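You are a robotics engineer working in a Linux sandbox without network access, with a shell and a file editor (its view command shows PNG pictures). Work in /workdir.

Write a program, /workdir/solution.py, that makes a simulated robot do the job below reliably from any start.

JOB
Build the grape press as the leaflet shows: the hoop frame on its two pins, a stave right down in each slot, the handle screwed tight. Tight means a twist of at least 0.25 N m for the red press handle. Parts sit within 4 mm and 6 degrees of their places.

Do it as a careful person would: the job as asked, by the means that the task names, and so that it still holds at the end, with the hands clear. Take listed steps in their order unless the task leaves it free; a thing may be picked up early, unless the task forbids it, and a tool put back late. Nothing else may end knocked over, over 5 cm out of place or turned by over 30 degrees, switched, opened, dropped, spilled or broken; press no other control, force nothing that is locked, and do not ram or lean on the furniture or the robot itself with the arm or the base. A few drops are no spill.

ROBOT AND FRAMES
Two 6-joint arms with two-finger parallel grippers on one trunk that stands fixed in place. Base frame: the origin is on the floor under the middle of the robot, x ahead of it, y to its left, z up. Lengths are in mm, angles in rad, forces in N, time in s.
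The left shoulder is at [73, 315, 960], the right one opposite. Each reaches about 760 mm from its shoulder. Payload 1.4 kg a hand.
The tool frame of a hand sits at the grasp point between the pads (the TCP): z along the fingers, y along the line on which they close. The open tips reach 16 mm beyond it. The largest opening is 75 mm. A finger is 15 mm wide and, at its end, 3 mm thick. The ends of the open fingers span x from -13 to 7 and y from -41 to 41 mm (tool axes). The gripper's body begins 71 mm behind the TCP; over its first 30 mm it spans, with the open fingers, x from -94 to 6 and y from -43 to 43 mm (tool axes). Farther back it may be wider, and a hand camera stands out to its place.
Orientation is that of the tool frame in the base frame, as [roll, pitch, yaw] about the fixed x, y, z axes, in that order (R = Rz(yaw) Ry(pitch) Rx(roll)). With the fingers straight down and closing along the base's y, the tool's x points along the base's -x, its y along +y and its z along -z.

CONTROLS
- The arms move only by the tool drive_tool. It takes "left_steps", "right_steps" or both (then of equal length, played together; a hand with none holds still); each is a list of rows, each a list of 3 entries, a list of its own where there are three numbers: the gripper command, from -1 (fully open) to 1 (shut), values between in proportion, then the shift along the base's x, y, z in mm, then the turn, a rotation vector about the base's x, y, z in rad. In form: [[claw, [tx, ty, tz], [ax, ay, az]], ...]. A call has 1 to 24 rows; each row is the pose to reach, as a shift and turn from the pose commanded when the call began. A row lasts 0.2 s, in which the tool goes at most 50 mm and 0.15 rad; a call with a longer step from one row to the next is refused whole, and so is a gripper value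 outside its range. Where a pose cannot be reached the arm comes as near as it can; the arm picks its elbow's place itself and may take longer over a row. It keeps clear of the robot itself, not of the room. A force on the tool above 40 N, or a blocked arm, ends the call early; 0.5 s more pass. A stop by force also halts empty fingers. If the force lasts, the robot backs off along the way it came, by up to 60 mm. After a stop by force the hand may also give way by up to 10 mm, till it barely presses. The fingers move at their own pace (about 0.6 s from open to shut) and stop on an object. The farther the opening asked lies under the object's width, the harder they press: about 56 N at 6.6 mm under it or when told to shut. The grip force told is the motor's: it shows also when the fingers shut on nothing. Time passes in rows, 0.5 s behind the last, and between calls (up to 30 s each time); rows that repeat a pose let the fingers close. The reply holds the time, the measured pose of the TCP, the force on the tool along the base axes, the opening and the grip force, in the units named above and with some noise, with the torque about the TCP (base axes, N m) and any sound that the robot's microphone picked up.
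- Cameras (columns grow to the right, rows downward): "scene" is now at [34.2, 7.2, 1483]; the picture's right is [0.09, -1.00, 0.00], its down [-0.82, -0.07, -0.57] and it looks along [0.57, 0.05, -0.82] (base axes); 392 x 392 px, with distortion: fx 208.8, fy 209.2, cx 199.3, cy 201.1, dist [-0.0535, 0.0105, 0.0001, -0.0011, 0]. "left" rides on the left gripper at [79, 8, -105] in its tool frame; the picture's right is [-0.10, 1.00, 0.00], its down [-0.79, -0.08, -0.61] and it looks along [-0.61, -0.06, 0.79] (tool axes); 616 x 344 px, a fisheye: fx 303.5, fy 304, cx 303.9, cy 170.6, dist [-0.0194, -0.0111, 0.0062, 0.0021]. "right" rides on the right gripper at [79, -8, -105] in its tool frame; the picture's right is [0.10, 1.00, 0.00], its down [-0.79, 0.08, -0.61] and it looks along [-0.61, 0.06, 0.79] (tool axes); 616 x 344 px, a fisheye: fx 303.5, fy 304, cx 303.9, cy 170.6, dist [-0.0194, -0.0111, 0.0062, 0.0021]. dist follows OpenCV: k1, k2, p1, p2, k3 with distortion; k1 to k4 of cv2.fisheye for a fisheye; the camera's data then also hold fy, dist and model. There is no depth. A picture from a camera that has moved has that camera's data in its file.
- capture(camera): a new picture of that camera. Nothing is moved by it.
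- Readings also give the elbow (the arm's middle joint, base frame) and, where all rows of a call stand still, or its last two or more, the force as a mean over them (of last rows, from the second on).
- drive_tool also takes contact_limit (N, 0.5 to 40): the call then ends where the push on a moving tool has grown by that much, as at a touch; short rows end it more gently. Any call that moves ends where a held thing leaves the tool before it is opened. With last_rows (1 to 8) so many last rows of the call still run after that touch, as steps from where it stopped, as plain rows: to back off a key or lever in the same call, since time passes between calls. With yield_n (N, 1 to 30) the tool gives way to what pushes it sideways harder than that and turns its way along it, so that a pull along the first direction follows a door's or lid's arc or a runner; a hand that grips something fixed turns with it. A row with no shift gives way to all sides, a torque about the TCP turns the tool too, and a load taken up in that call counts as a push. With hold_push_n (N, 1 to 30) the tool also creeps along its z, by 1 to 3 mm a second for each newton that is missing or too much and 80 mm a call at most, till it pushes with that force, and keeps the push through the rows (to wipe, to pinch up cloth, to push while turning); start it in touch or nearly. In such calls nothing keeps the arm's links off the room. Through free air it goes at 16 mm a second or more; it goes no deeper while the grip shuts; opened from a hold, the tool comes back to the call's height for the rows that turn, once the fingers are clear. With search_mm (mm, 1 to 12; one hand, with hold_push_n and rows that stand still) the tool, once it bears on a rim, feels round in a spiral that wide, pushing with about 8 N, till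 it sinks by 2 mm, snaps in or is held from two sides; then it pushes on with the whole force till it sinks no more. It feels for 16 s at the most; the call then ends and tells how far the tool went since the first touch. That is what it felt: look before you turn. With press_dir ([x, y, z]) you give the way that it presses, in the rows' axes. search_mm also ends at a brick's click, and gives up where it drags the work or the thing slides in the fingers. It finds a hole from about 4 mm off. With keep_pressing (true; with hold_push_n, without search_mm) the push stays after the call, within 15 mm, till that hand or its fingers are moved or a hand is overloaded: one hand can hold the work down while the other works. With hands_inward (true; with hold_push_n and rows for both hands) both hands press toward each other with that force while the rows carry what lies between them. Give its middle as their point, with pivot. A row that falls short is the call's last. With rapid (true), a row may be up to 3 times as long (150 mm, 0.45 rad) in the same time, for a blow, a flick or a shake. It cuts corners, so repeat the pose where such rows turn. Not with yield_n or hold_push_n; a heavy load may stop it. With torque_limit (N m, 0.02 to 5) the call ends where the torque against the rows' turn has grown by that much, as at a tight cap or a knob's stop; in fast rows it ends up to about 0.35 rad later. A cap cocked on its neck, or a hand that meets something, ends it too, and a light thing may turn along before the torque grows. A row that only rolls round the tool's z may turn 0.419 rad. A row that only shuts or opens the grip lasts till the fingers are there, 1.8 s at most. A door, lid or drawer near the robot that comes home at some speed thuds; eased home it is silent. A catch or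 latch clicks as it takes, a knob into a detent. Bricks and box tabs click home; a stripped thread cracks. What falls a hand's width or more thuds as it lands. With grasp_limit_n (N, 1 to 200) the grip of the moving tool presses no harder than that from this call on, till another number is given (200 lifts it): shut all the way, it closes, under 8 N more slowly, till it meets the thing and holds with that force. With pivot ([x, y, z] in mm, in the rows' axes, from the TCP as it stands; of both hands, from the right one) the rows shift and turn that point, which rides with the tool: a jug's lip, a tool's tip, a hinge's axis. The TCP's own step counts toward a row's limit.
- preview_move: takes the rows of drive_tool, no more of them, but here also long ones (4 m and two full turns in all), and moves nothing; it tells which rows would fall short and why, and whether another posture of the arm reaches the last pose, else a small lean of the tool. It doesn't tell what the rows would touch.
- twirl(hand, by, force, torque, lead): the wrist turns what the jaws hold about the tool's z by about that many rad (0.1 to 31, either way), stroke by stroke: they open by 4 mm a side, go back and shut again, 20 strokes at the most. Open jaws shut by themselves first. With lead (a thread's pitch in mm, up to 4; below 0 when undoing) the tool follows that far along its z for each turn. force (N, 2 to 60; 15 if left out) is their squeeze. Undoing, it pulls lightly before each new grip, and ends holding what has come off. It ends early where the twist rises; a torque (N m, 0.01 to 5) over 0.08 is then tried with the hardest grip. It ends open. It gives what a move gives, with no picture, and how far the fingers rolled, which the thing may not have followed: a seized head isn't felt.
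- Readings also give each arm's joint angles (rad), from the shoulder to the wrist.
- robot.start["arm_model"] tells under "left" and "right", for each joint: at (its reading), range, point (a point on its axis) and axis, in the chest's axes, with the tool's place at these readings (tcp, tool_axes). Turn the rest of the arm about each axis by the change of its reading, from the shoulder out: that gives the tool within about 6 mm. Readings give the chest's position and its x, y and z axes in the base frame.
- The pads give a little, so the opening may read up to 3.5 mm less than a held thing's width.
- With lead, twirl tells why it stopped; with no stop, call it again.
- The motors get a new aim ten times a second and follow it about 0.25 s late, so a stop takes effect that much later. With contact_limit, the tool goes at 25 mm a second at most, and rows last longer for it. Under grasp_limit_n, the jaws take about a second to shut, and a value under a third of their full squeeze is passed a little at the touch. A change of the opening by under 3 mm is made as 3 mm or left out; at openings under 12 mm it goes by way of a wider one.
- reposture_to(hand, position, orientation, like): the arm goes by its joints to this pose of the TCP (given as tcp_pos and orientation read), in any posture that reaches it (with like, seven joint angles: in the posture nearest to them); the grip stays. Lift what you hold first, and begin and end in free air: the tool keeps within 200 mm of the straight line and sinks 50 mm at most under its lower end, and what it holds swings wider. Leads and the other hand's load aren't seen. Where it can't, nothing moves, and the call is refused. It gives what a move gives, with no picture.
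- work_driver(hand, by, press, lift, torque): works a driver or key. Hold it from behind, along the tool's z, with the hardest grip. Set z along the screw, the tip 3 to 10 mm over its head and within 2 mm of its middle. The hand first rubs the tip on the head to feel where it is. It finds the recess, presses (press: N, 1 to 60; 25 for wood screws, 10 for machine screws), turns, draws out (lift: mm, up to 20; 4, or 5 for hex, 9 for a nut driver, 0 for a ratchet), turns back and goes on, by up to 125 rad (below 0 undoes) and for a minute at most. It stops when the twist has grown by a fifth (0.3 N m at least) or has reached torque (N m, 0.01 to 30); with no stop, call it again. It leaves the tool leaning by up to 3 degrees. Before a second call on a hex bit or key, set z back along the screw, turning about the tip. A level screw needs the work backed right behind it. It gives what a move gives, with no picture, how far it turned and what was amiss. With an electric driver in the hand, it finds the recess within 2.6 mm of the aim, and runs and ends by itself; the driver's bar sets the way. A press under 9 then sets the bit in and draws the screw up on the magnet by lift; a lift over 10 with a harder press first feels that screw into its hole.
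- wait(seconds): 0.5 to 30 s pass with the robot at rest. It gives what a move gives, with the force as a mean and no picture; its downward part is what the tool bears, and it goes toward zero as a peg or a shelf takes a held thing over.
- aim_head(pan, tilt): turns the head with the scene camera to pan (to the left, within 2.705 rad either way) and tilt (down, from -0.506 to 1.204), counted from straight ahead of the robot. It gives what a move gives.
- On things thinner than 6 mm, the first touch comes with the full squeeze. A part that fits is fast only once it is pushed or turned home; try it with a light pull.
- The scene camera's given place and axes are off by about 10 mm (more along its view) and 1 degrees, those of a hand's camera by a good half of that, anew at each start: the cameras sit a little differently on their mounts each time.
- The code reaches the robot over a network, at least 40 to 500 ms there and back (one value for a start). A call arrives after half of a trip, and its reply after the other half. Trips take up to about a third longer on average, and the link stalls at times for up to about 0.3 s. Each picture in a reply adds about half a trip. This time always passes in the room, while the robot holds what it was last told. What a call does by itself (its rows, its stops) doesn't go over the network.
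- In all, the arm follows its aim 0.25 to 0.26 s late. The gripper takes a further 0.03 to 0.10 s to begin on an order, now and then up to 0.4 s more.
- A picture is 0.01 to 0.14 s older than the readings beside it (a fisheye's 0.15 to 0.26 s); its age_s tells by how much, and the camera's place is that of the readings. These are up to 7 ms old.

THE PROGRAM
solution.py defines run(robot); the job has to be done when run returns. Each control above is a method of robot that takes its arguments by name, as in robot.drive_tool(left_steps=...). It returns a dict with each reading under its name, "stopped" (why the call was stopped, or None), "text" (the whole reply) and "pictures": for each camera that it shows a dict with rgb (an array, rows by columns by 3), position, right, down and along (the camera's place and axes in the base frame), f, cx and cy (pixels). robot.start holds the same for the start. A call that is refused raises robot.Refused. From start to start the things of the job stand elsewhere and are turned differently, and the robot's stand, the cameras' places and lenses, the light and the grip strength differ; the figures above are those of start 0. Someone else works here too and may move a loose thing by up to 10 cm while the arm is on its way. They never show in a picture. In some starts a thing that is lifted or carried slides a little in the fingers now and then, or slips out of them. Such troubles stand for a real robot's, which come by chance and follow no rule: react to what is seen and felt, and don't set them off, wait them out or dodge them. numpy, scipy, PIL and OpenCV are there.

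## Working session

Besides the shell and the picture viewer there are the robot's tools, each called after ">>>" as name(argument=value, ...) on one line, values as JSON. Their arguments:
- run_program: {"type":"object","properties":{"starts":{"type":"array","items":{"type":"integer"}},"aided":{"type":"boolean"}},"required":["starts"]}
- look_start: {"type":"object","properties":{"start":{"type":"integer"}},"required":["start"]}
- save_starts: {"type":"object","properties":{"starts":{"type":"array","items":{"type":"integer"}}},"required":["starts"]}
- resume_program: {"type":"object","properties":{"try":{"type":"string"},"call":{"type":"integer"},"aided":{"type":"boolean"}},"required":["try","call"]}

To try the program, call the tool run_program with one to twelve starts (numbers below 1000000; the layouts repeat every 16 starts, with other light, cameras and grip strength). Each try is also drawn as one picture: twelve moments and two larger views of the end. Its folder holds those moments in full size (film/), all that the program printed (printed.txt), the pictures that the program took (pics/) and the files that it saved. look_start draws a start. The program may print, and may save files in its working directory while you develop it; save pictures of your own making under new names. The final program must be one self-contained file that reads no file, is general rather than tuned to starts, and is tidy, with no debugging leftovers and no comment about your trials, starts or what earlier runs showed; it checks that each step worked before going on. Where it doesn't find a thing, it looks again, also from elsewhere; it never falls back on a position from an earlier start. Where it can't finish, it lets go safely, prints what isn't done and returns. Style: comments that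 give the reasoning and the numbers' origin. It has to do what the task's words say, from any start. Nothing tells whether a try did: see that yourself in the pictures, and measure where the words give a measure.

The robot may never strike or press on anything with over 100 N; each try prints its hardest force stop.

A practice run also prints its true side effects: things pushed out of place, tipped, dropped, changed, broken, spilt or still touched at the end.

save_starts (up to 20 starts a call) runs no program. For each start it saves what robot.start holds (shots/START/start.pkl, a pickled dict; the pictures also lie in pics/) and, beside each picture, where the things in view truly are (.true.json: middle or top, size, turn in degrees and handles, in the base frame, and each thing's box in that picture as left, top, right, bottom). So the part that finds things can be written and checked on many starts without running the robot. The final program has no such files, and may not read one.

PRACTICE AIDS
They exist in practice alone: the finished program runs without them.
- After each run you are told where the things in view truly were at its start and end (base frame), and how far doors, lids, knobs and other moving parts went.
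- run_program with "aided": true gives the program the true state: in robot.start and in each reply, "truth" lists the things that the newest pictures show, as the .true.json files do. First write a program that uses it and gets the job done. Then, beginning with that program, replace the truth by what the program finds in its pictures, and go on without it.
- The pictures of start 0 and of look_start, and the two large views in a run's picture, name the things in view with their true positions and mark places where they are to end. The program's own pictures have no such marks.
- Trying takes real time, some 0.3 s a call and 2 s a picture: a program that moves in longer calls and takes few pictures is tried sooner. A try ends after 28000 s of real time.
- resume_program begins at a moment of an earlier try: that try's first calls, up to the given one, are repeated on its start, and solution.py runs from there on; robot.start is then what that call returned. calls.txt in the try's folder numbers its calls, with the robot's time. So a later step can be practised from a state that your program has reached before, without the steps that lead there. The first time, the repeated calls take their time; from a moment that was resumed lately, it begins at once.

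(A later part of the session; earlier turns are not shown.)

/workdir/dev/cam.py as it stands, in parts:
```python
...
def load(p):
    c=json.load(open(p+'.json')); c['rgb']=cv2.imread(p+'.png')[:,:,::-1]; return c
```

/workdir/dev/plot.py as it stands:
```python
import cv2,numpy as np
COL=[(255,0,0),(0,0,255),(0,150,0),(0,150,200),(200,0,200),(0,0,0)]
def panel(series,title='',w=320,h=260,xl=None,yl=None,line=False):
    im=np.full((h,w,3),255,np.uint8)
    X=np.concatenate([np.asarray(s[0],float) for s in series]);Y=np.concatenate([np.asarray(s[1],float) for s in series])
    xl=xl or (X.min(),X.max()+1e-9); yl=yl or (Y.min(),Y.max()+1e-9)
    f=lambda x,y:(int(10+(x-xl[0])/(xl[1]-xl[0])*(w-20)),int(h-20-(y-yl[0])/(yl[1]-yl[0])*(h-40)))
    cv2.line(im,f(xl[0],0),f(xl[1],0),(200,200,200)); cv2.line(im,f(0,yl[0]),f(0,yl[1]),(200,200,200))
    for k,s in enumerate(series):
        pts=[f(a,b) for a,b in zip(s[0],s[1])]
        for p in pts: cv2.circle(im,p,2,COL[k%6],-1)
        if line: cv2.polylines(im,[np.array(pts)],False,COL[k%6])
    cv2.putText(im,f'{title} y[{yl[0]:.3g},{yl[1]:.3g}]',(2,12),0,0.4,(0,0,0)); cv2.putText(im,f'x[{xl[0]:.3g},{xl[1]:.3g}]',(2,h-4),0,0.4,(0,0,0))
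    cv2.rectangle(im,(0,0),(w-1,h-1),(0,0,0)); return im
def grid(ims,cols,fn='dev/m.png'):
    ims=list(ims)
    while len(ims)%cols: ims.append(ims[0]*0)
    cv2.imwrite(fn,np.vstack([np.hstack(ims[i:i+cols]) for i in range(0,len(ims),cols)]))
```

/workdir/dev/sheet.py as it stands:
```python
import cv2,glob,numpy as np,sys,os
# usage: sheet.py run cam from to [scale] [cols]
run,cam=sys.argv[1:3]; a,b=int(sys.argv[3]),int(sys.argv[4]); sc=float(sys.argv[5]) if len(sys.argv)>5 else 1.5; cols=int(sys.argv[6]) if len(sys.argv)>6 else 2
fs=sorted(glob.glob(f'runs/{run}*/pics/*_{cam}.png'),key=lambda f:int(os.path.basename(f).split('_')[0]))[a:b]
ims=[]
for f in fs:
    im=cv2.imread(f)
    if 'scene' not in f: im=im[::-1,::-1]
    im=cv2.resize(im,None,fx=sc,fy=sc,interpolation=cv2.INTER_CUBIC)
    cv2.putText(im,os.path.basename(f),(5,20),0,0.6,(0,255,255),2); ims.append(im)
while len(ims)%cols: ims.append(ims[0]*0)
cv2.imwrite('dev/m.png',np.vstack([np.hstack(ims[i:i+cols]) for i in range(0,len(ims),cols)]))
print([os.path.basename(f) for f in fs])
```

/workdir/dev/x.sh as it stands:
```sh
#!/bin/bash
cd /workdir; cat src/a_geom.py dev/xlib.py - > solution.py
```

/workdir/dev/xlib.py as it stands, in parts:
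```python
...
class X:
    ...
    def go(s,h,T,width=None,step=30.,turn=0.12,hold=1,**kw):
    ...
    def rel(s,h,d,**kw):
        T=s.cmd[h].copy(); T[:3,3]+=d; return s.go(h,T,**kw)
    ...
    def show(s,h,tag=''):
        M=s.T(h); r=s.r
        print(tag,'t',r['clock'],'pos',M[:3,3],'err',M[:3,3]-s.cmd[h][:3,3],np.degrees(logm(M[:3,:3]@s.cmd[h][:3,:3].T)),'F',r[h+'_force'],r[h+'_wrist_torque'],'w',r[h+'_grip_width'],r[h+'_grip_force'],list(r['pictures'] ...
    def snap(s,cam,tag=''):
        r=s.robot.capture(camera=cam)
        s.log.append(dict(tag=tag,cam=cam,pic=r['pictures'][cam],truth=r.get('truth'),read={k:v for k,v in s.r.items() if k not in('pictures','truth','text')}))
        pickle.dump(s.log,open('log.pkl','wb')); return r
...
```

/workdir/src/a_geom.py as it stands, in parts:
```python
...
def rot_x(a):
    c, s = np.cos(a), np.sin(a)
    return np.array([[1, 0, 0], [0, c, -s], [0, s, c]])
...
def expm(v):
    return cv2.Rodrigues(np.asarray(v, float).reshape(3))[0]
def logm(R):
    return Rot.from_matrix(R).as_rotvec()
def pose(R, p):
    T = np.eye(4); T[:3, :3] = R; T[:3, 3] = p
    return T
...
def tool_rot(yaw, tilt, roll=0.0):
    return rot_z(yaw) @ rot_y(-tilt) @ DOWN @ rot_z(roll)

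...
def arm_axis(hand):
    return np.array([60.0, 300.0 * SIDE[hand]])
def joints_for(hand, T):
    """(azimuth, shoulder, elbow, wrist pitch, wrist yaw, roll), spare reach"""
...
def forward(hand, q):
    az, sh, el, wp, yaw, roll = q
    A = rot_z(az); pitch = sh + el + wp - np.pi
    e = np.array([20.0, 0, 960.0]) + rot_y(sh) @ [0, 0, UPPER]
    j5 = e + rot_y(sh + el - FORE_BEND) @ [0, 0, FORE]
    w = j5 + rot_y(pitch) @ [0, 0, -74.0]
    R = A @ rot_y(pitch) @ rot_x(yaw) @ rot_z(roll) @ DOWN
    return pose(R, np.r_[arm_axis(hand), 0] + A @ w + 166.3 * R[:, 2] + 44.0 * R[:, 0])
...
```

View /workdir/dev/m.png

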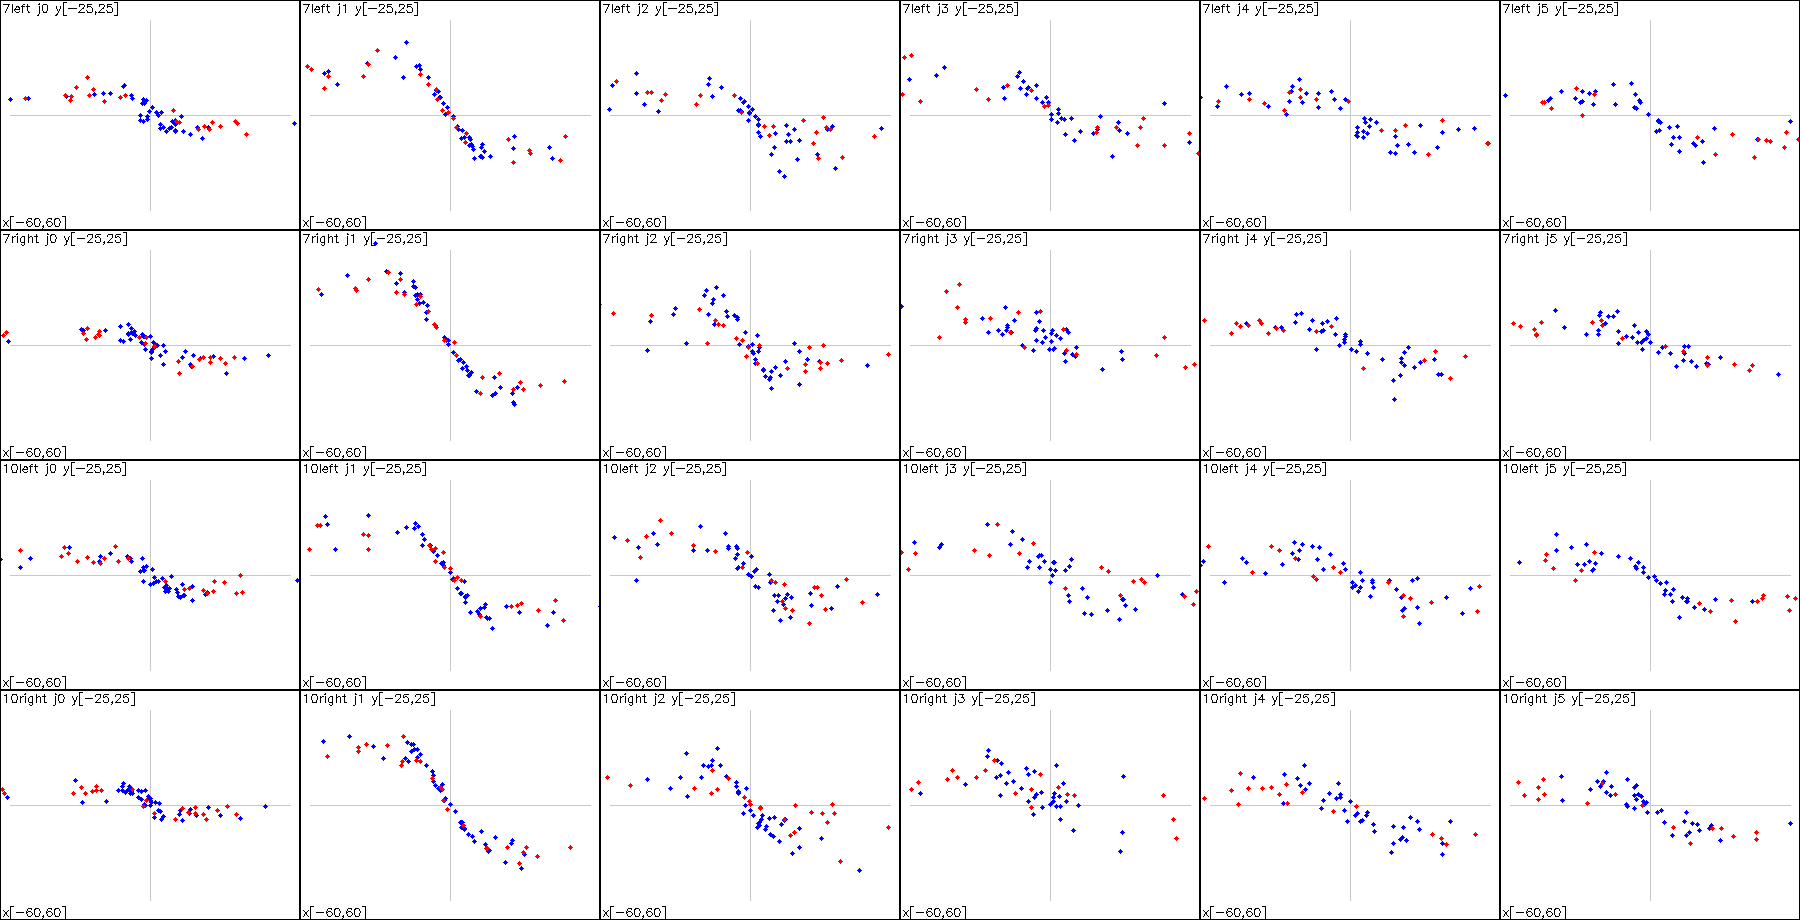

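```bash
cd /workdir; cat >> dev/xlib.py <<'E'
    PLAY=np.array([3.5,11.,6.,4.5,4.,5.])*1e-3
    def rows(s,h,Ts,**kw):
        C=s.cmd[h]
        rows=[[s.grip[h],(T[:3,3]-C[:3,3]).tolist(),logm(T[:3,:3]@C[:3,:3].T).tolist()] for T in Ts]
        s.r=s.robot.drive_tool(**{h+'_steps':rows},**kw)
        s.cmd[h]=Ts[-1].copy() if not s.r['stopped'] else s.T(h)
        if s.r['stopped']: print('STOP',s.r['stopped'])
    def q(s,h): return joints_for(h,s.T(h))[0]
    def sync(s,h):
        T=s.T(h); s.r=s.robot.reposture_to(hand=h,position=T[:3,3].tolist(),orientation=Rot.from_matrix(T[:3,:3]).as_euler('xyz').tolist()); s.cmd[h]=T
    def dither(s,h,T,n=8,rep=2,a=1.8):
        q=joints_for(h,T)[0]; sg=np.array([1,1,-1,1,1,1])
        Ts=[]
        for i in range(n): Ts+=[forward(h,q+sg*(-1)**i*s.PLAY*a*(1-i/n))]*rep
        s.rows(h,Ts+[T])
    def nudge(s,h,T):
        q=joints_for(h,T)[0]; e=q-s.q(h)
        s.rows(h,[forward(h,q+s.PLAY*np.clip(e/0.0015,-1,1))]*2)
E
dev/x.sh <<'E'
def run(robot):
    x=X(robot); rng=np.random.default_rng(0); data=[]
    x.go('right',pose(tool_rot(0,0.3),[300,-300,1000]))
    h='right'; T0=pose(tool_rot(0.1,0.6),[520,-350,900]); x.go(h,T0); x.sync(h)
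    print(robot.preview_move(right_steps=[[-1,[400,0,0],[0,0,0]]]))
    for m in ['plain','d8x2','d16x1','d10x1','nudge']:
        E=[]
        for i in range(8):
            T=pose(expm(rng.uniform(-.05,.05,3))@T0[:3,:3],T0[:3,3]+rng.uniform(-15,15,3))
            x.go(h,T); e=[]
            if m=='d8x2': x.dither(h,T,8,2)
            if m=='d16x1': x.dither(h,T,16,1,2.5)
            if m=='d10x1': x.dither(h,T,10,1,2.0)
            if m=='nudge':
                for k in range(3):
                    x.nudge(h,T); e+=list(x.T(h)[:3,3]-T[:3,3])
            else: e=list(x.T(h)[:3,3]-T[:3,3])+list((x.q(h)-joints_for(h,T)[0])*1000)
            E.append(e)
        print(m,'mean',np.mean(E,0),'\n   sd',np.std(E,0))
    x.go(h,pose(tool_rot(0,0.5),[400,-480,790]),width=0)
    x.rel(h,[0,0,-50],step=5,contact_limit=5); print({k:v for k,v in x.r.items() if 'left' not in k and k!='truth'})
    x.r=robot.wait(seconds=1); x.show(h)
    x.rel(h,[0,0,40]); x.show(h)
E
```

```text
(no output)
```

>>> run_program(starts=[10])

```text
start 10: the program ran to its end; ended at 173 s after 96 calls; force stops 0; side effects: none; picture: runs/007_start10/film.png
truly, at the start (base frame, mm): grape press base middle [527.0, -7.0, 830.0], turned -96.0 degrees; steel strainer middle [620.0, -208.0, 751.0], turned -97.0 degrees; round pressing board middle [702.0, -409.0, 755.0], turned -30.0 degrees; pressing block middle [499.0, -209.0, 749.0], turned -93.0 degrees; pressing block middle [434.0, -223.0, 749.0], turned -90.0 degrees; pressing block middle [350.0, -171.0, 749.0], turned 88.0 degrees; brass thrust collar middle [543.0, -335.0, 751.0], turned -169.0 degrees; slotted hoop frame middle [606.0, 295.0, 782.0], turned -95.0 degrees; oak stave middle [408.0, 384.0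, 802.0], turned -90.0 degrees; oak stave middle [408.0, 342.0, 802.0], turned -90.0 degrees; oak stave middle [407.0, 300.0, 802.0], turned -90.0 degrees; oak stave middle [407.0, 258.0, 802.0], turned -90.0 degrees; oak stave middle [407.0, 216.0, 802.0], turned -90.0 degrees; oak stave middle [407.0, 174.0, 802.0], turned -90.0 degrees; oak stave middle [460.0, 384.0, 802.0], turned -90.0 degrees; oak stave middle [460.0, 342.0, 802.0], turned -90.0 degrees
truly, at the end (base frame, mm): grape press base middle [527.0, -7.0, 830.0], turned -96.0 degrees; steel strainer middle [620.0, -208.0, 751.0], turned -97.0 degrees; round pressing board middle [702.0, -409.0, 755.0], turned -30.0 degrees; pressing block middle [499.0, -209.0, 749.0], turned -93.0 degrees; pressing block middle [434.0, -223.0, 749.0], turned -90.0 degrees; pressing block middle [350.0, -171.0, 749.0], turned 88.0 degrees; brass thrust collar middle [543.0, -335.0, 751.0], turned -169.0 degrees; slotted hoop frame middle [606.0, 295.0, 782.0], turned -95.0 degrees; oak stave middle [408.0, 384.0, 802.0], turned -90.0 degrees; oak stave middle [408.0, 342.0, 802.0], turned -90.0 degrees; oak stave middle [407.0, 300.0, 802.0], turned -90.0 degrees; oak stave middle [407.0, 258.0, 802.0], turned -90.0 degrees; oak stave middle [407.0, 216.0, 802.0], turned -90.0 degrees; oak stave middle [407.0, 174.0, 802.0], turned -90.0 degrees; oak stave middle [460.0, 384.0, 802.0], turned -90.0 degrees; oak stave middle [460.0, 342.0, 802.0], turned -90.0 degrees
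sd [0.66 0.34 1.25 0.77 2.51 2.22 1.87 1.36 1.55]
nudge mean [-0.65 -0.14 -1.06 -0.1   0.12 -0.95 -0.11  0.06 -0.42] 
   sd [0.6  0.61 0.83 0.68 0.77 0.48 0.54 0.6  0.54]
STOP stopped in row 10 (right hand): the force on the tool changed by as much as was asked; the commanded pose now lies on the row's line, as far along as the tool got
{'stopped': "stopped in row 10 (right hand): the force on the tool changed by as much as was asked; the commanded pose now lies on the row's line, as far along as the tool got", 'text': "clock: 170.0\nleft_tcp_pos: [246.7, 481.9, 1002.4]\nleft_orientation: [3.129, -0.003, -3.138]\nleft_force: [-1.0, -0.2, 0.4]\nleft_wrist_torque: [-0.04, -0.04, 0.0]\nleft_grip_width: 75.0\nleft_grip_force: 0.0\nleft_joint angles: [-0.661, 0.08, 0.0, 1.655, 1.403, 1.581, -0.66]\nleft_elbow: [93.1, 325.0, 1222.8]\nright_tcp_pos: [402.3, -480.5, 754.8]\nright_orientation: [-3.136, 0.503, 3.14]\nright_force: [1.2, 0.0, 1.3]\nright_wrist_torque: [0.01, 0.02, 0.02]\nright_grip_width: 0.0\nright_grip_force: 35.5\nright_joint angles: [-0.538, 0.555, 0.0, 2.143, -0.003, 1.326, -0.48]\nright_elbow: [197.0, -381.9, 1183.9]\nright joints allow a turn about the tool's z of: [2.618, -1.571]\nchest position: [-0.1, -0.0, 960.2]\nchest axes: [[1.0, 0.0, 0.0], [0.0, 1.0, 0.0], [0.0, 0.0, 1.0]]\nhead pan, tilt: [0.017, 1.037]\nstopped in row 10 (right hand): the force on the tool changed by as much as was asked; the commanded pose now lies on the row's line, as far along as the tool got", 'clock': 170.0, 'right_tcp_pos': [402.3, -480.5, 754.8], 'right_orientation': [-3.136, 0.503, 3.14], 'right_force': [1.2, 0.0, 1.3], 'right_wrist_torque': [0.01, 0.02, 0.02], 'right_grip_width': 0.0, 'right_grip_force': 35.5, 'right_joint angles': [-0.538, 0.555, 0.0, 2.143, -0.003, 1.326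, -0.48], 'right_elbow': [197.0, -381.9, 1183.9], "right joints allow a turn about the tool's z of": [2.618, -1.571], 'chest position': [-0.1, -0.0, 960.2], 'chest axes': [[1.0, 0.0, 0.0], [0.0, 1.0, 0.0], [0.0, 0.0, 1.0]], 'head pan, tilt': [0.017, 1.037], 'stopped in row 10 (right hand)': "the force on the tool changed by as much as was asked; the commanded pose now lies on the row's line, as far along as the tool got", 'pictures': {}}
 t 171.7 pos [ 402.1 -480.7  754.8] err [-0.2 -0.2  0. ] [-0.05 -0.06  0.15] F [-0.3, -0.4, -0.3] [-0.03, -0.01, -0.02] w 0.0 35.2 
 t 173.1 pos [ 396.9 -478.1  788.9] err [-5.4  2.4 -5.9] [0.46 0.8  0.14] F [-0.3, -0.6, -1.5] [-0.02, 0.0, 0.0] w 0.0 35.5
```

```bash
cd /workdir; cat runs/007*/printed.txt | cut -c1-1500
```

```text
{'stopped': None, 'text': 'right hand would fall short: row 1 (row 1: the arm is stretched; short by 254.0 mm and 0.0 rad; no clear posture reaches the last pose from here)', 'right hand would fall short': 'row 1 (row 1: the arm is stretched; short by 254.0 mm and 0.0 rad; no clear posture reaches the last pose from here)', 'pictures': {}}
plain mean [-1.62  0.09 -2.62  0.51  1.88  5.84 -0.96 -2.48 -0.7 ] 
   sd [ 1.54  1.31  3.55  3.1  11.29 10.15  6.84  4.94  6.08]
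d8x2 mean [-0.09  0.09 -0.98  0.09  1.41  1.59 -1.99 -0.11 -1.09] 
   sd [0.4  0.54 0.66 1.49 1.05 1.73 2.67 2.31 1.63]
d16x1 mean [-0.62  0.02 -1.11 -0.23  1.01  2.15 -0.49 -0.08 -1.38] 
   sd [0.38 0.39 0.65 1.07 1.11 2.68 2.57 1.35 0.94]
d10x1 mean [-0.37  0.07 -1.42  0.12  2.7   0.61  0.15 -0.53 -1.38] 
   sd [0.66 0.34 1.25 0.77 2.51 2.22 1.87 1.36 1.55]
nudge mean [-0.65 -0.14 -1.06 -0.1   0.12 -0.95 -0.11  0.06 -0.42] 
   sd [0.6  0.61 0.83 0.68 0.77 0.48 0.54 0.6  0.54]
STOP stopped in row 10 (right hand): the force on the tool changed by as much as was asked; the commanded pose now lies on the row's line, as far along as the tool got
{'stopped': "stopped in row 10 (right hand): the force on the tool changed by as much as was asked; the commanded pose now lies on the row's line, as far along as the tool got", 'text': "clock: 170.0\nleft_tcp_pos: [246.7, 481.9, 1002.4]\nleft_orientation: [3.129, -0.003, -3.138]\nleft_force: [-1.0, -0.2, 0.4]\nleft_wrist_torque: [-0.04, -0.04, 0.0]\nleft_grip_width: 75.0\nleft_grip_force: 0.0\nleft_joint angles: [-0.661, 0.08, 0.0, 1.655, 1.403, 1.581, -0.66]\nleft_elbow: [93.1, 325.0, 1222.8]\nright_tcp_pos: [402.3, -480.5, 754.8]\nright_orientation: [-3.136, 0.503, 3.14]\nright_force: [1.2, 0.0, 1.3]\nright_wrist_torque: [0.01, 0.02, 0.02]\nright_grip_width: 0.0\nright_grip_force: 35.5\nright_joint angles: [-0.538, 0.555, 0.0, 2.143, -0.003, 1.326, -0.48]\nright_elbow: [197.0, -381.9, 1183.9]\nright joints allow a turn about the tool's z of: [2.618, -1.571]\nchest position: [-0.1, -0.0, 960.2]\nchest axes: [[1.0, 0.0, 0.0], [0.0, 1.0, 0.0], [0.0, 0.0, 1.0]]\nhead pan, tilt: [0.017, 1.037]\nstopped in row 10 (right hand): the force on the tool changed by as much as was asked; the commanded pose now lies on the row's line, as far along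 as the tool got", 'clock': 170.0, 'right_tcp_pos': [402.3, -480.5, 754.8], 'right_orientation': [-3.136, 0.503, 3.14], 'right_force': [1.2, 0.0, 1.3], 'right_wrist_torque': [0.01, 0.02, 0.02], 'right_grip_width': 0.0, 'right_grip_force': 35.5, 'right_joint angles': [-0.538, 0.555, 0.0, 2.143, -0.003, 1.326, -0.48], 'right_elbow': [197.0, -381.
 t 171.7 pos [ 402.1 -480.7  754.8] err [-0.2 -0.2  0. ] [-0.05 -0.06  0.15] F [-0.3, -0.4, -0.3] [-0.03, -0.01, -0.02] w 0.0 35.2 
 t 173.1 pos [ 396.9 -478.1  788.9] err [-5.4  2.4 -5.9] [0.46 0.8  0.14] F [-0.3, -0.6, -1.5] [-0.02, 0.0, 0.0] w 0.0 35.5 
```

```bash
cd /workdir
cat >> dev/xlib.py <<'E'
LO=np.array([-2.5,-1.5,0.3,-1.5,-1.5,-2.0]); HI=np.array([2.5,2.0,3.0,1.5,1.5,2.0])
def okq(h,T):
    q,sp=joints_for(h,T); return sp>6 and np.all(q>LO) and np.all(q<HI)
def views(h,target,dist,zmin,rng,n,tilt=(-0.2,0.7),yaw=1.3):
    out=[]; az=np.arctan2(*(np.array(target[:2])-arm_axis(h))[::-1])
    for i in range(20000):
        R=tool_rot(az+rng.uniform(-yaw,yaw),rng.uniform(*tilt))@rot_x(rng.uniform(-.25,.25))
        a=rng.uniform(0.33,0.5); d=R@np.array([-np.sin(a),0,np.cos(a)])
        cam=np.array(target)-d*rng.uniform(*dist); p=cam-R@[79,0,-105]; T=pose(R,p)
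        if min(p[2],cam[2]-10)>zmin and okq(h,T) and p[0]>150 and cam[0]>120: out.append(T)
        if len(out)==n: break
    out.sort(key=lambda T:joints_for(h,T)[0][5])
    return out
E
dev/x.sh <<'E'
def run(robot):
    x=X(robot); rng=np.random.default_rng(0)
    x.go('right',pose(tool_rot(-0.5,0.3),[250,-450,1000]))
    tr=robot.start['truth']; get=lambda n:[t for t in tr if n in t['name']]
    h='left'
    for w in (75,50,25,10,0,75):
        x.go(h,pose(tool_rot(0,0.7),[400,400,1000]),width=w,hold=5); x.snap(h,'fing')
    for T in views(h,get('frame')[0]['centre'],(170,300),890,rng,12):
        x.go(h,T,hold=3); x.snap(h,'frame')
    x.rel(h,[0,0,70])
    for T in views(h,np.array(get('base')[0]['centre'])+[0,0,-20],(230,330),960,rng,12):
        x.go(h,T,hold=3); x.snap(h,'base')
    x.go(h,pose(tool_rot(0.5,0.3),[250,450,1000]))
    h='right'
    for w in (75,50,25,10,0,75):
        x.go(h,pose(tool_rot(0,0.7),[400,-400,1000]),width=w,hold=5); x.snap(h,'fing')
    for T in views(h,np.array(get('base')[0]['centre'])+[0,0,-20],(230,330),960,rng,12):
        x.go(h,T,hold=3); x.snap(h,'base')
    x.go(h,pose(tool_rot(0,0.3),[400,-300,1000]))
    for T in views(h,[430,-280,750],(170,280),820,rng,14):
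        x.go(h,T,hold=3); x.snap(h,'parts')
    x.go(h,pose(tool_rot(-0.5,0.3),[250,-450,1000])); x.snap('scene')
E
```

```text
(no output)
```

>>> run_program(starts=[7,13], aided=true)

```text
start 7: the program ran to its end; ended at 191 s after 131 calls; force stops 0; side effects: none; picture: runs/008_start7/film.png
truly, at the start (base frame, mm): grape press base middle [408.0, 57.0, 830.0], turned -88.0 degrees; steel strainer middle [536.0, -158.0, 751.0], turned 174.0 degrees; round pressing board middle [484.0, -389.0, 755.0], turned 129.0 degrees; pressing block middle [418.0, -136.0, 749.0], turned -83.0 degrees; pressing block middle [342.0, -186.0, 749.0], turned -107.0 degrees; pressing block middle [258.0, -170.0, 749.0], turned 64.0 degrees; brass thrust collar middle [456.0, -264.0, 751.0], turned -69.0 degrees; slotted hoop frame middle [490.0, 339.0, 782.0], turned -97.0 degrees; oak stave middle [263.0, 443.0, 802.0], turned -81.0 degrees; oak stave middle [269.0, 402.0, 802.0], turned -81.0 degrees; oak stave middle [276.0, 360.0, 802.0], turned -81.0 degrees; oak stave middle [282.0, 319.0, 802.0], turned -81.0 degrees; oak stave middle [288.0, 277.0, 802.0], turned -81.0 degrees; oak stave middle [295.0, 236.0, 802.0], turned -81.0 degrees; oak stave middle [315.0, 451.0, 802.0], turned -81.0 degrees; oak stave middle [321.0, 410.0, 802.0], turned -81.0 degrees
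truly, at the end (base frame, mm): grape press base middle [408.0, 57.0, 830.0], turned -88.0 degrees; steel strainer middle [536.0, -158.0, 751.0], turned 174.0 degrees; round pressing board middle [484.0, -389.0, 755.0], turned 129.0 degrees; pressing block middle [418.0, -136.0, 749.0], turned -83.0 degrees; pressing block middle [342.0, -186.0, 749.0], turned -107.0 degrees; pressing block middle [258.0, -170.0, 749.0], turned 64.0 degrees; brass thrust collar middle [456.0, -264.0, 751.0], turned -69.0 degrees; slotted hoop frame middle [490.0, 339.0, 782.0], turned -97.0 degrees; oak stave middle [263.0, 443.0, 802.0], turned -81.0 degrees; oak stave middle [269.0, 402.0, 802.0], turned -81.0 degrees; oak stave middle [276.0, 360.0, 802.0], turned -81.0 degrees; oak stave middle [282.0, 319.0, 802.0], turned -81.0 degrees; oak stave middle [288.0, 277.0, 802.0], turned -81.0 degrees; oak stave middle [295.0, 236.0, 802.0], turned -81.0 degrees; oak stave middle [315.0, 451.0, 802.0], turned -81.0 degrees; oak stave middle [321.0, 410.0, 802.0], turned -81.0 degrees

start 13: the program ran to its end; ended at 178 s after 130 calls; force stops 0; side effects: none; picture: runs/008_start13/film.png
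truly, at the start (base frame, mm): grape press base middle [530.0, 59.0, 830.0], turned -93.0 degrees; steel strainer middle [606.0, -188.0, 751.0], turned 96.0 degrees; round pressing board middle [595.0, -357.0, 755.0], turned -180.0 degrees; pressing block middle [483.0, -143.0, 749.0], turned -92.0 degrees; pressing block middle [396.0, -157.0, 749.0], turned -73.0 degrees; pressing block middle [313.0, -83.0, 749.0], turned -95.0 degrees; brass thrust collar middle [355.0, -254.0, 751.0], turned 13.0 degrees; slotted hoop frame middle [565.0, 329.0, 782.0], turned -91.0 degrees; oak stave middle [321.0, 440.0, 802.0], turned -87.0 degrees; oak stave middle [324.0, 398.0, 802.0], turned -87.0 degrees; oak stave middle [326.0, 356.0, 802.0], turned -87.0 degrees; oak stave middle [328.0, 314.0, 802.0], turned -87.0 degrees; oak stave middle [331.0, 272.0, 802.0], turned -87.0 degrees; oak stave middle [333.0, 230.0, 802.0], turned -87.0 degrees; oak stave middle [373.0, 443.0, 802.0], turned -87.0 degrees; oak stave middle [375.0, 401.0, 802.0], turned -87.0 degrees
truly, at the end (base frame, mm): grape press base middle [530.0, 59.0, 830.0], turned -93.0 degrees; steel strainer middle [606.0, -188.0, 751.0], turned 96.0 degrees; round pressing board middle [595.0, -357.0, 755.0], turned -180.0 degrees; pressing block middle [483.0, -143.0, 749.0], turned -92.0 degrees; pressing block middle [396.0, -157.0, 749.0], turned -73.0 degrees; pressing block middle [313.0, -83.0, 749.0], turned -95.0 degrees; brass thrust collar middle [355.0, -254.0, 751.0], turned 13.0 degrees; slotted hoop frame middle [565.0, 329.0, 782.0], turned -91.0 degrees; oak stave middle [321.0, 440.0, 802.0], turned -87.0 degrees; oak stave middle [324.0, 398.0, 802.0], turned -87.0 degrees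; oak stave middle [326.0, 356.0, 802.0], turned -87.0 degrees; oak stave middle [328.0, 314.0, 802.0], turned -87.0 degrees; oak stave middle [331.0, 272.0, 802.0], turned -87.0 degrees; oak stave middle [333.0, 230.0, 802.0], turned -87.0 degrees; oak stave middle [373.0, 443.0, 802.0], turned -87.0 degrees; oak stave middle [375.0, 401.0, 802.0], turned -87.0 degrees
```

```bash
cd /workdir; python3 dev/sheet.py 008_start13 left 7 31 0.75 4
```

```text
['019_left.png', '021_left.png', '024_left.png', '026_left.png', '029_left.png', '031_left.png', '034_left.png', '036_left.png', '038_left.png', '041_left.png', '043_left.png', '046_left.png', '050_left.png', '052_left.png', '055_left.png', '057_left.png', '059_left.png', '062_left.png', '064_left.png', '066_left.png', '069_left.png', '071_left.png', '074_left.png', '076_left.png']
```

View /workdir/dev/m.png

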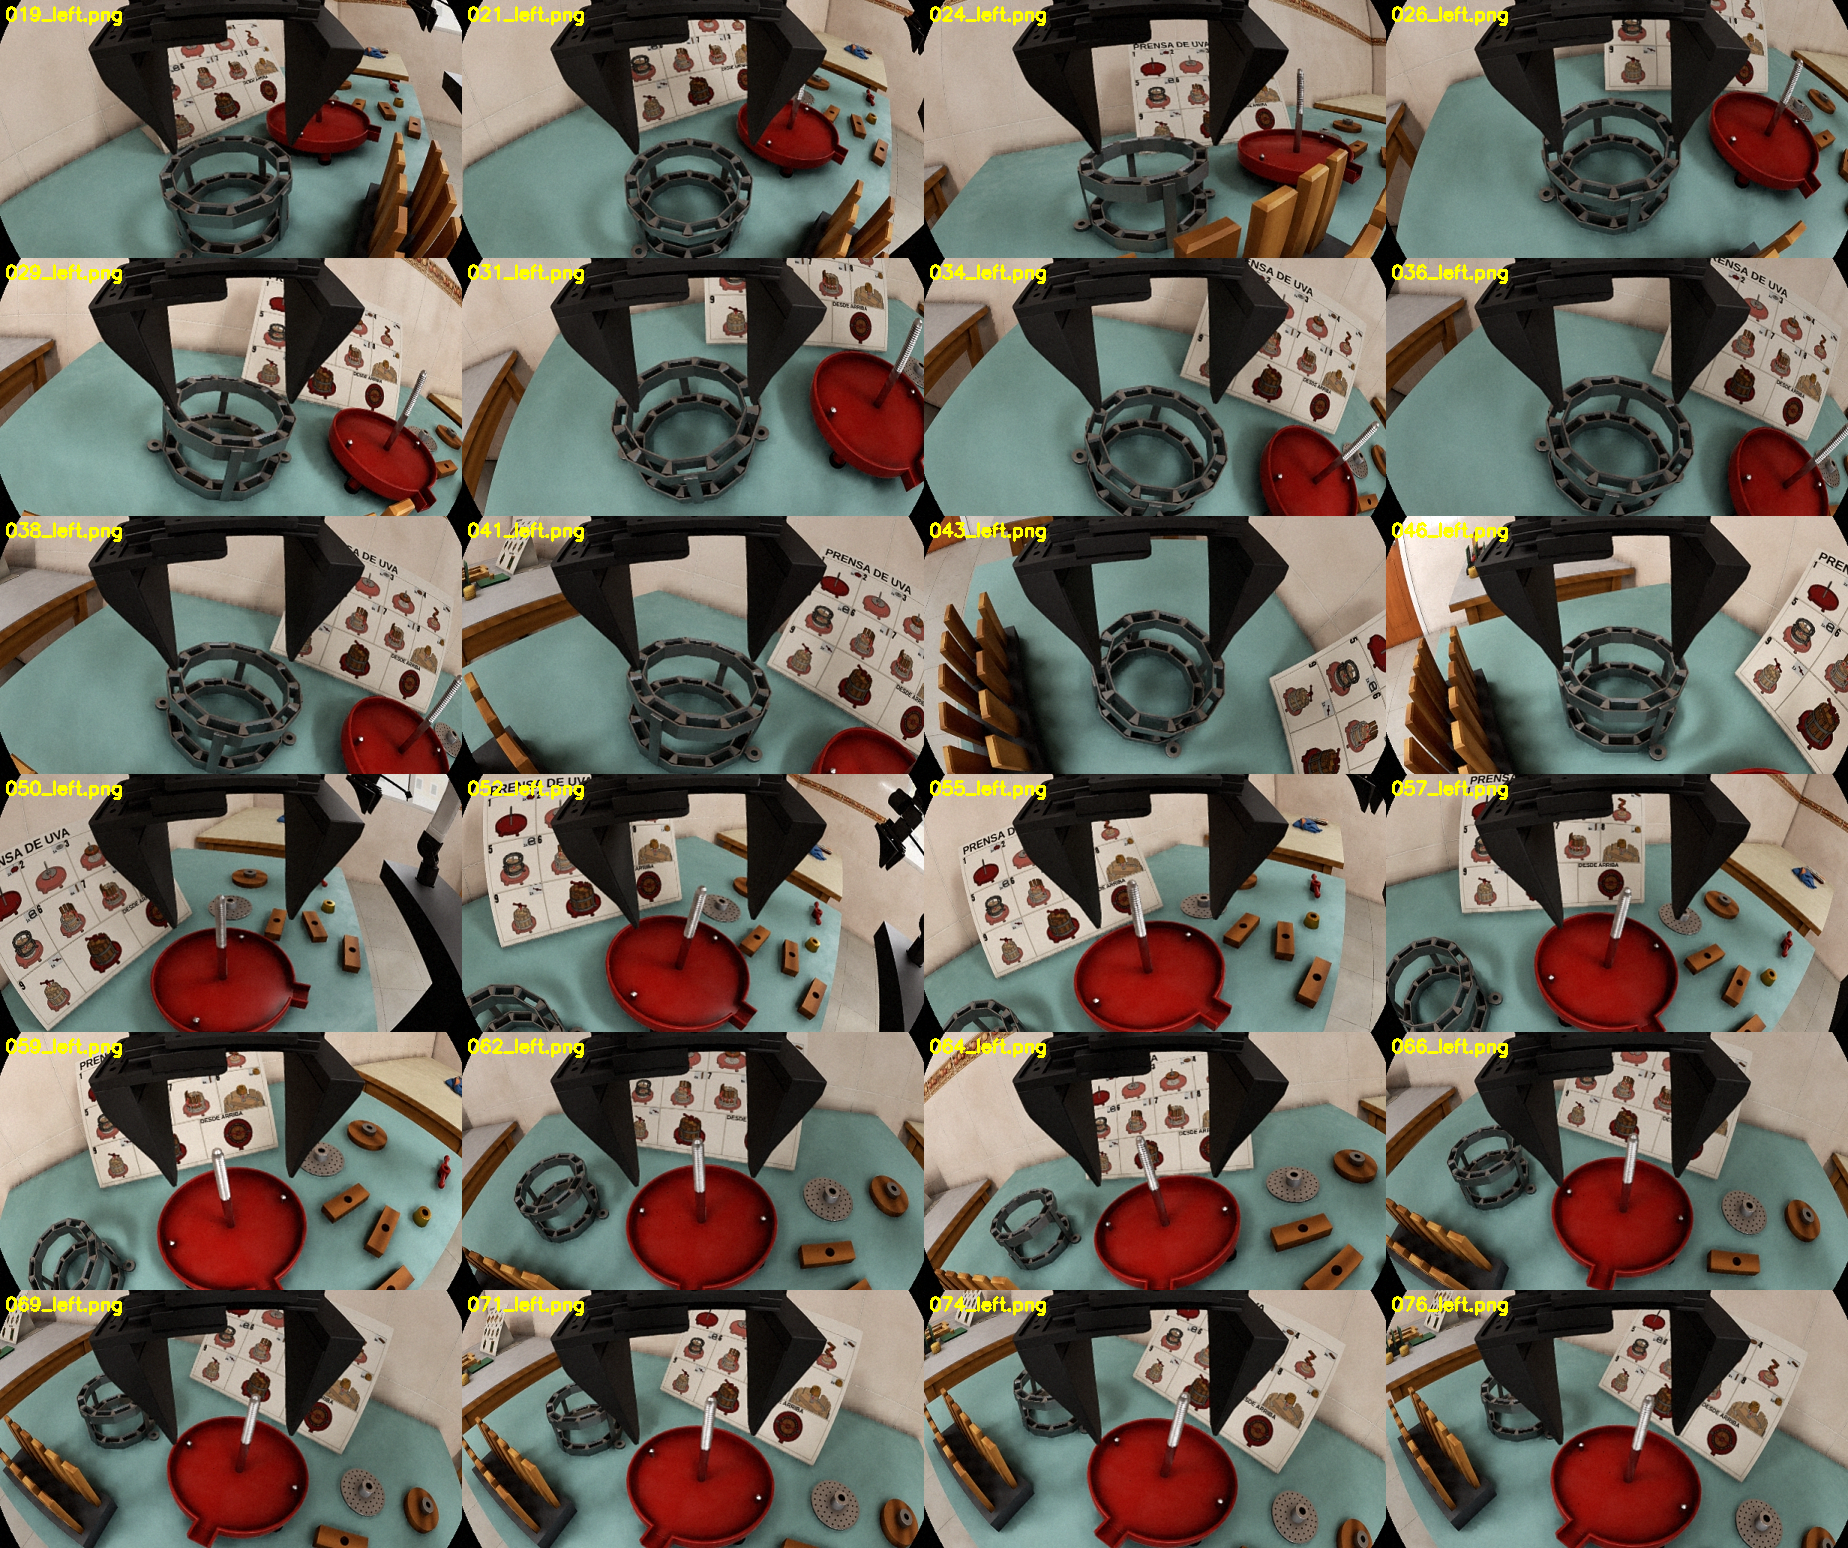

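```bash
cd /workdir
python3 - <<'E'
import cv2,numpy as np
def L(p): return cv2.imread(p)[::-1,::-1]
def cr(im,x,y,w,h,s,g=0.7):
    o=cv2.resize(im[y:y+h,x:x+w],None,fx=s,fy=s,interpolation=cv2.INTER_CUBIC); return (255*(o/255.)**g).astype(np.uint8)
a=cr(L('runs/004_start7/pics/058_left.png'),160,175,350,168,4)
b=cr(L('runs/004_start7/pics/071_left.png'),220,55,175,168,4)
c=cr(L('runs/008_start13/pics/024_left.png'),330,176,175,168,4)
cv2.imwrite('dev/m.png',np.vstack([a,np.hstack([b,c])]))
E
```

```text
(no output)
```

View /workdir/dev/m.png

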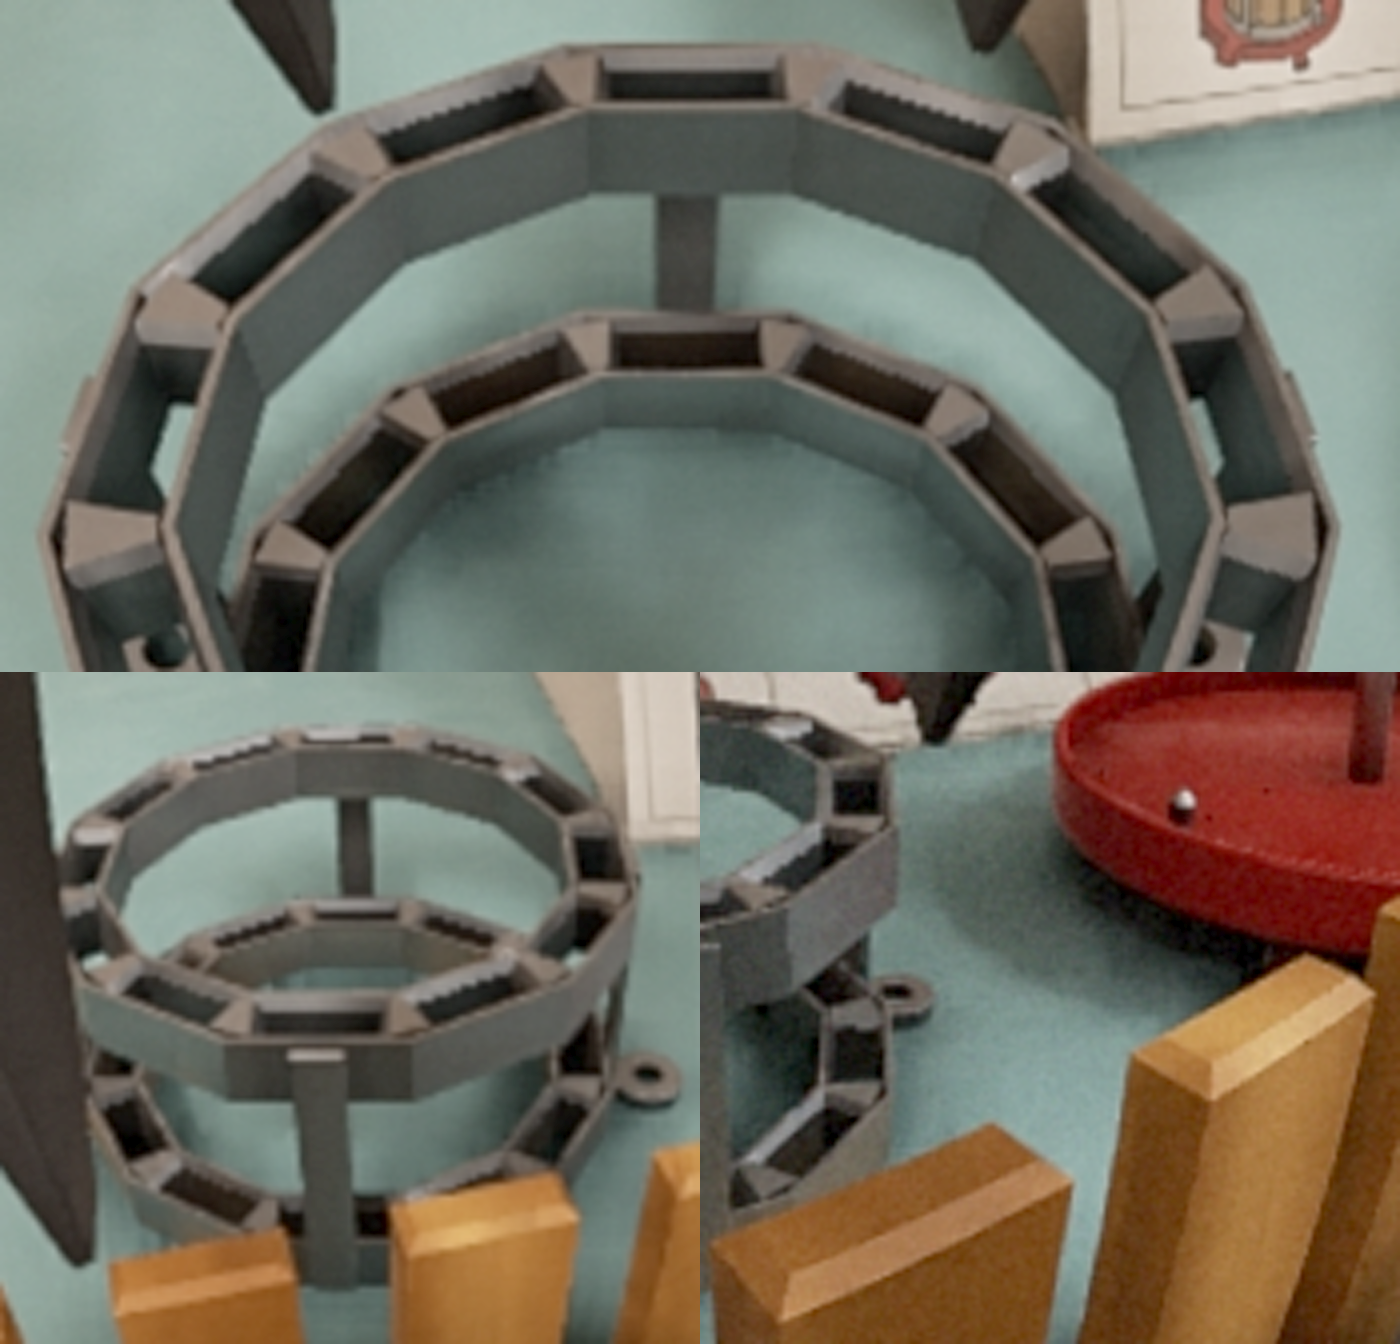

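```bash
cd /workdir; python3 - <<'E'
import cv2,numpy as np,pickle
L=pickle.load(open('runs/008_start7/log.pkl','rb'))
F=[l for l in L if l['tag']=='fing' and l['cam']=='right']
print([l['read']['right_grip_width'] for l in F],{k:v for k,v in F[0]['pic'].items() if k!='rgb'})
out=[]
for i in (0,2,4):
    im=F[i]['pic']['rgb'][110:344,80:500,::-1]
    im=cv2.resize(im,None,fx=2.2,fy=2.2,interpolation=cv2.INTER_CUBIC); im=(255*(im/255.)**0.5).astype(np.uint8)
    for x in range(100,500,50): cv2.putText(im,str(x),(int((x-80+.5)*2.2),12),0,0.4,(255,0,0)); cv2.line(im,(int((x-80+.5)*2.2),0),(int((x-80+.5)*2.2),20),(255,0,0))
    out.append(im)
out.append(out[0]*0)
cv2.imwrite('dev/m.png',np.vstack([np.hstack(out[:2]),np.hstack(out[2:])]))
E
```

```text
[74.9, 49.9, 25.0, 9.9, 0.0, 74.9] {'position': array([ 270.8, -407.5, 1030.6]), 'right': array([-0.0599,  0.996 , -0.0666]), 'down': array([0.204 , 0.0775, 0.9759]), 'along': array([ 0.9771,  0.0449, -0.2078]), 'f': 303.5, 'cx': 303.9, 'cy': 170.6, 'fy': 304.0, 'dist': array([-0.0194, -0.0111,  0.0062,  0.0021]), 'model': 'fisheye', 'age_s': 0.25}
```

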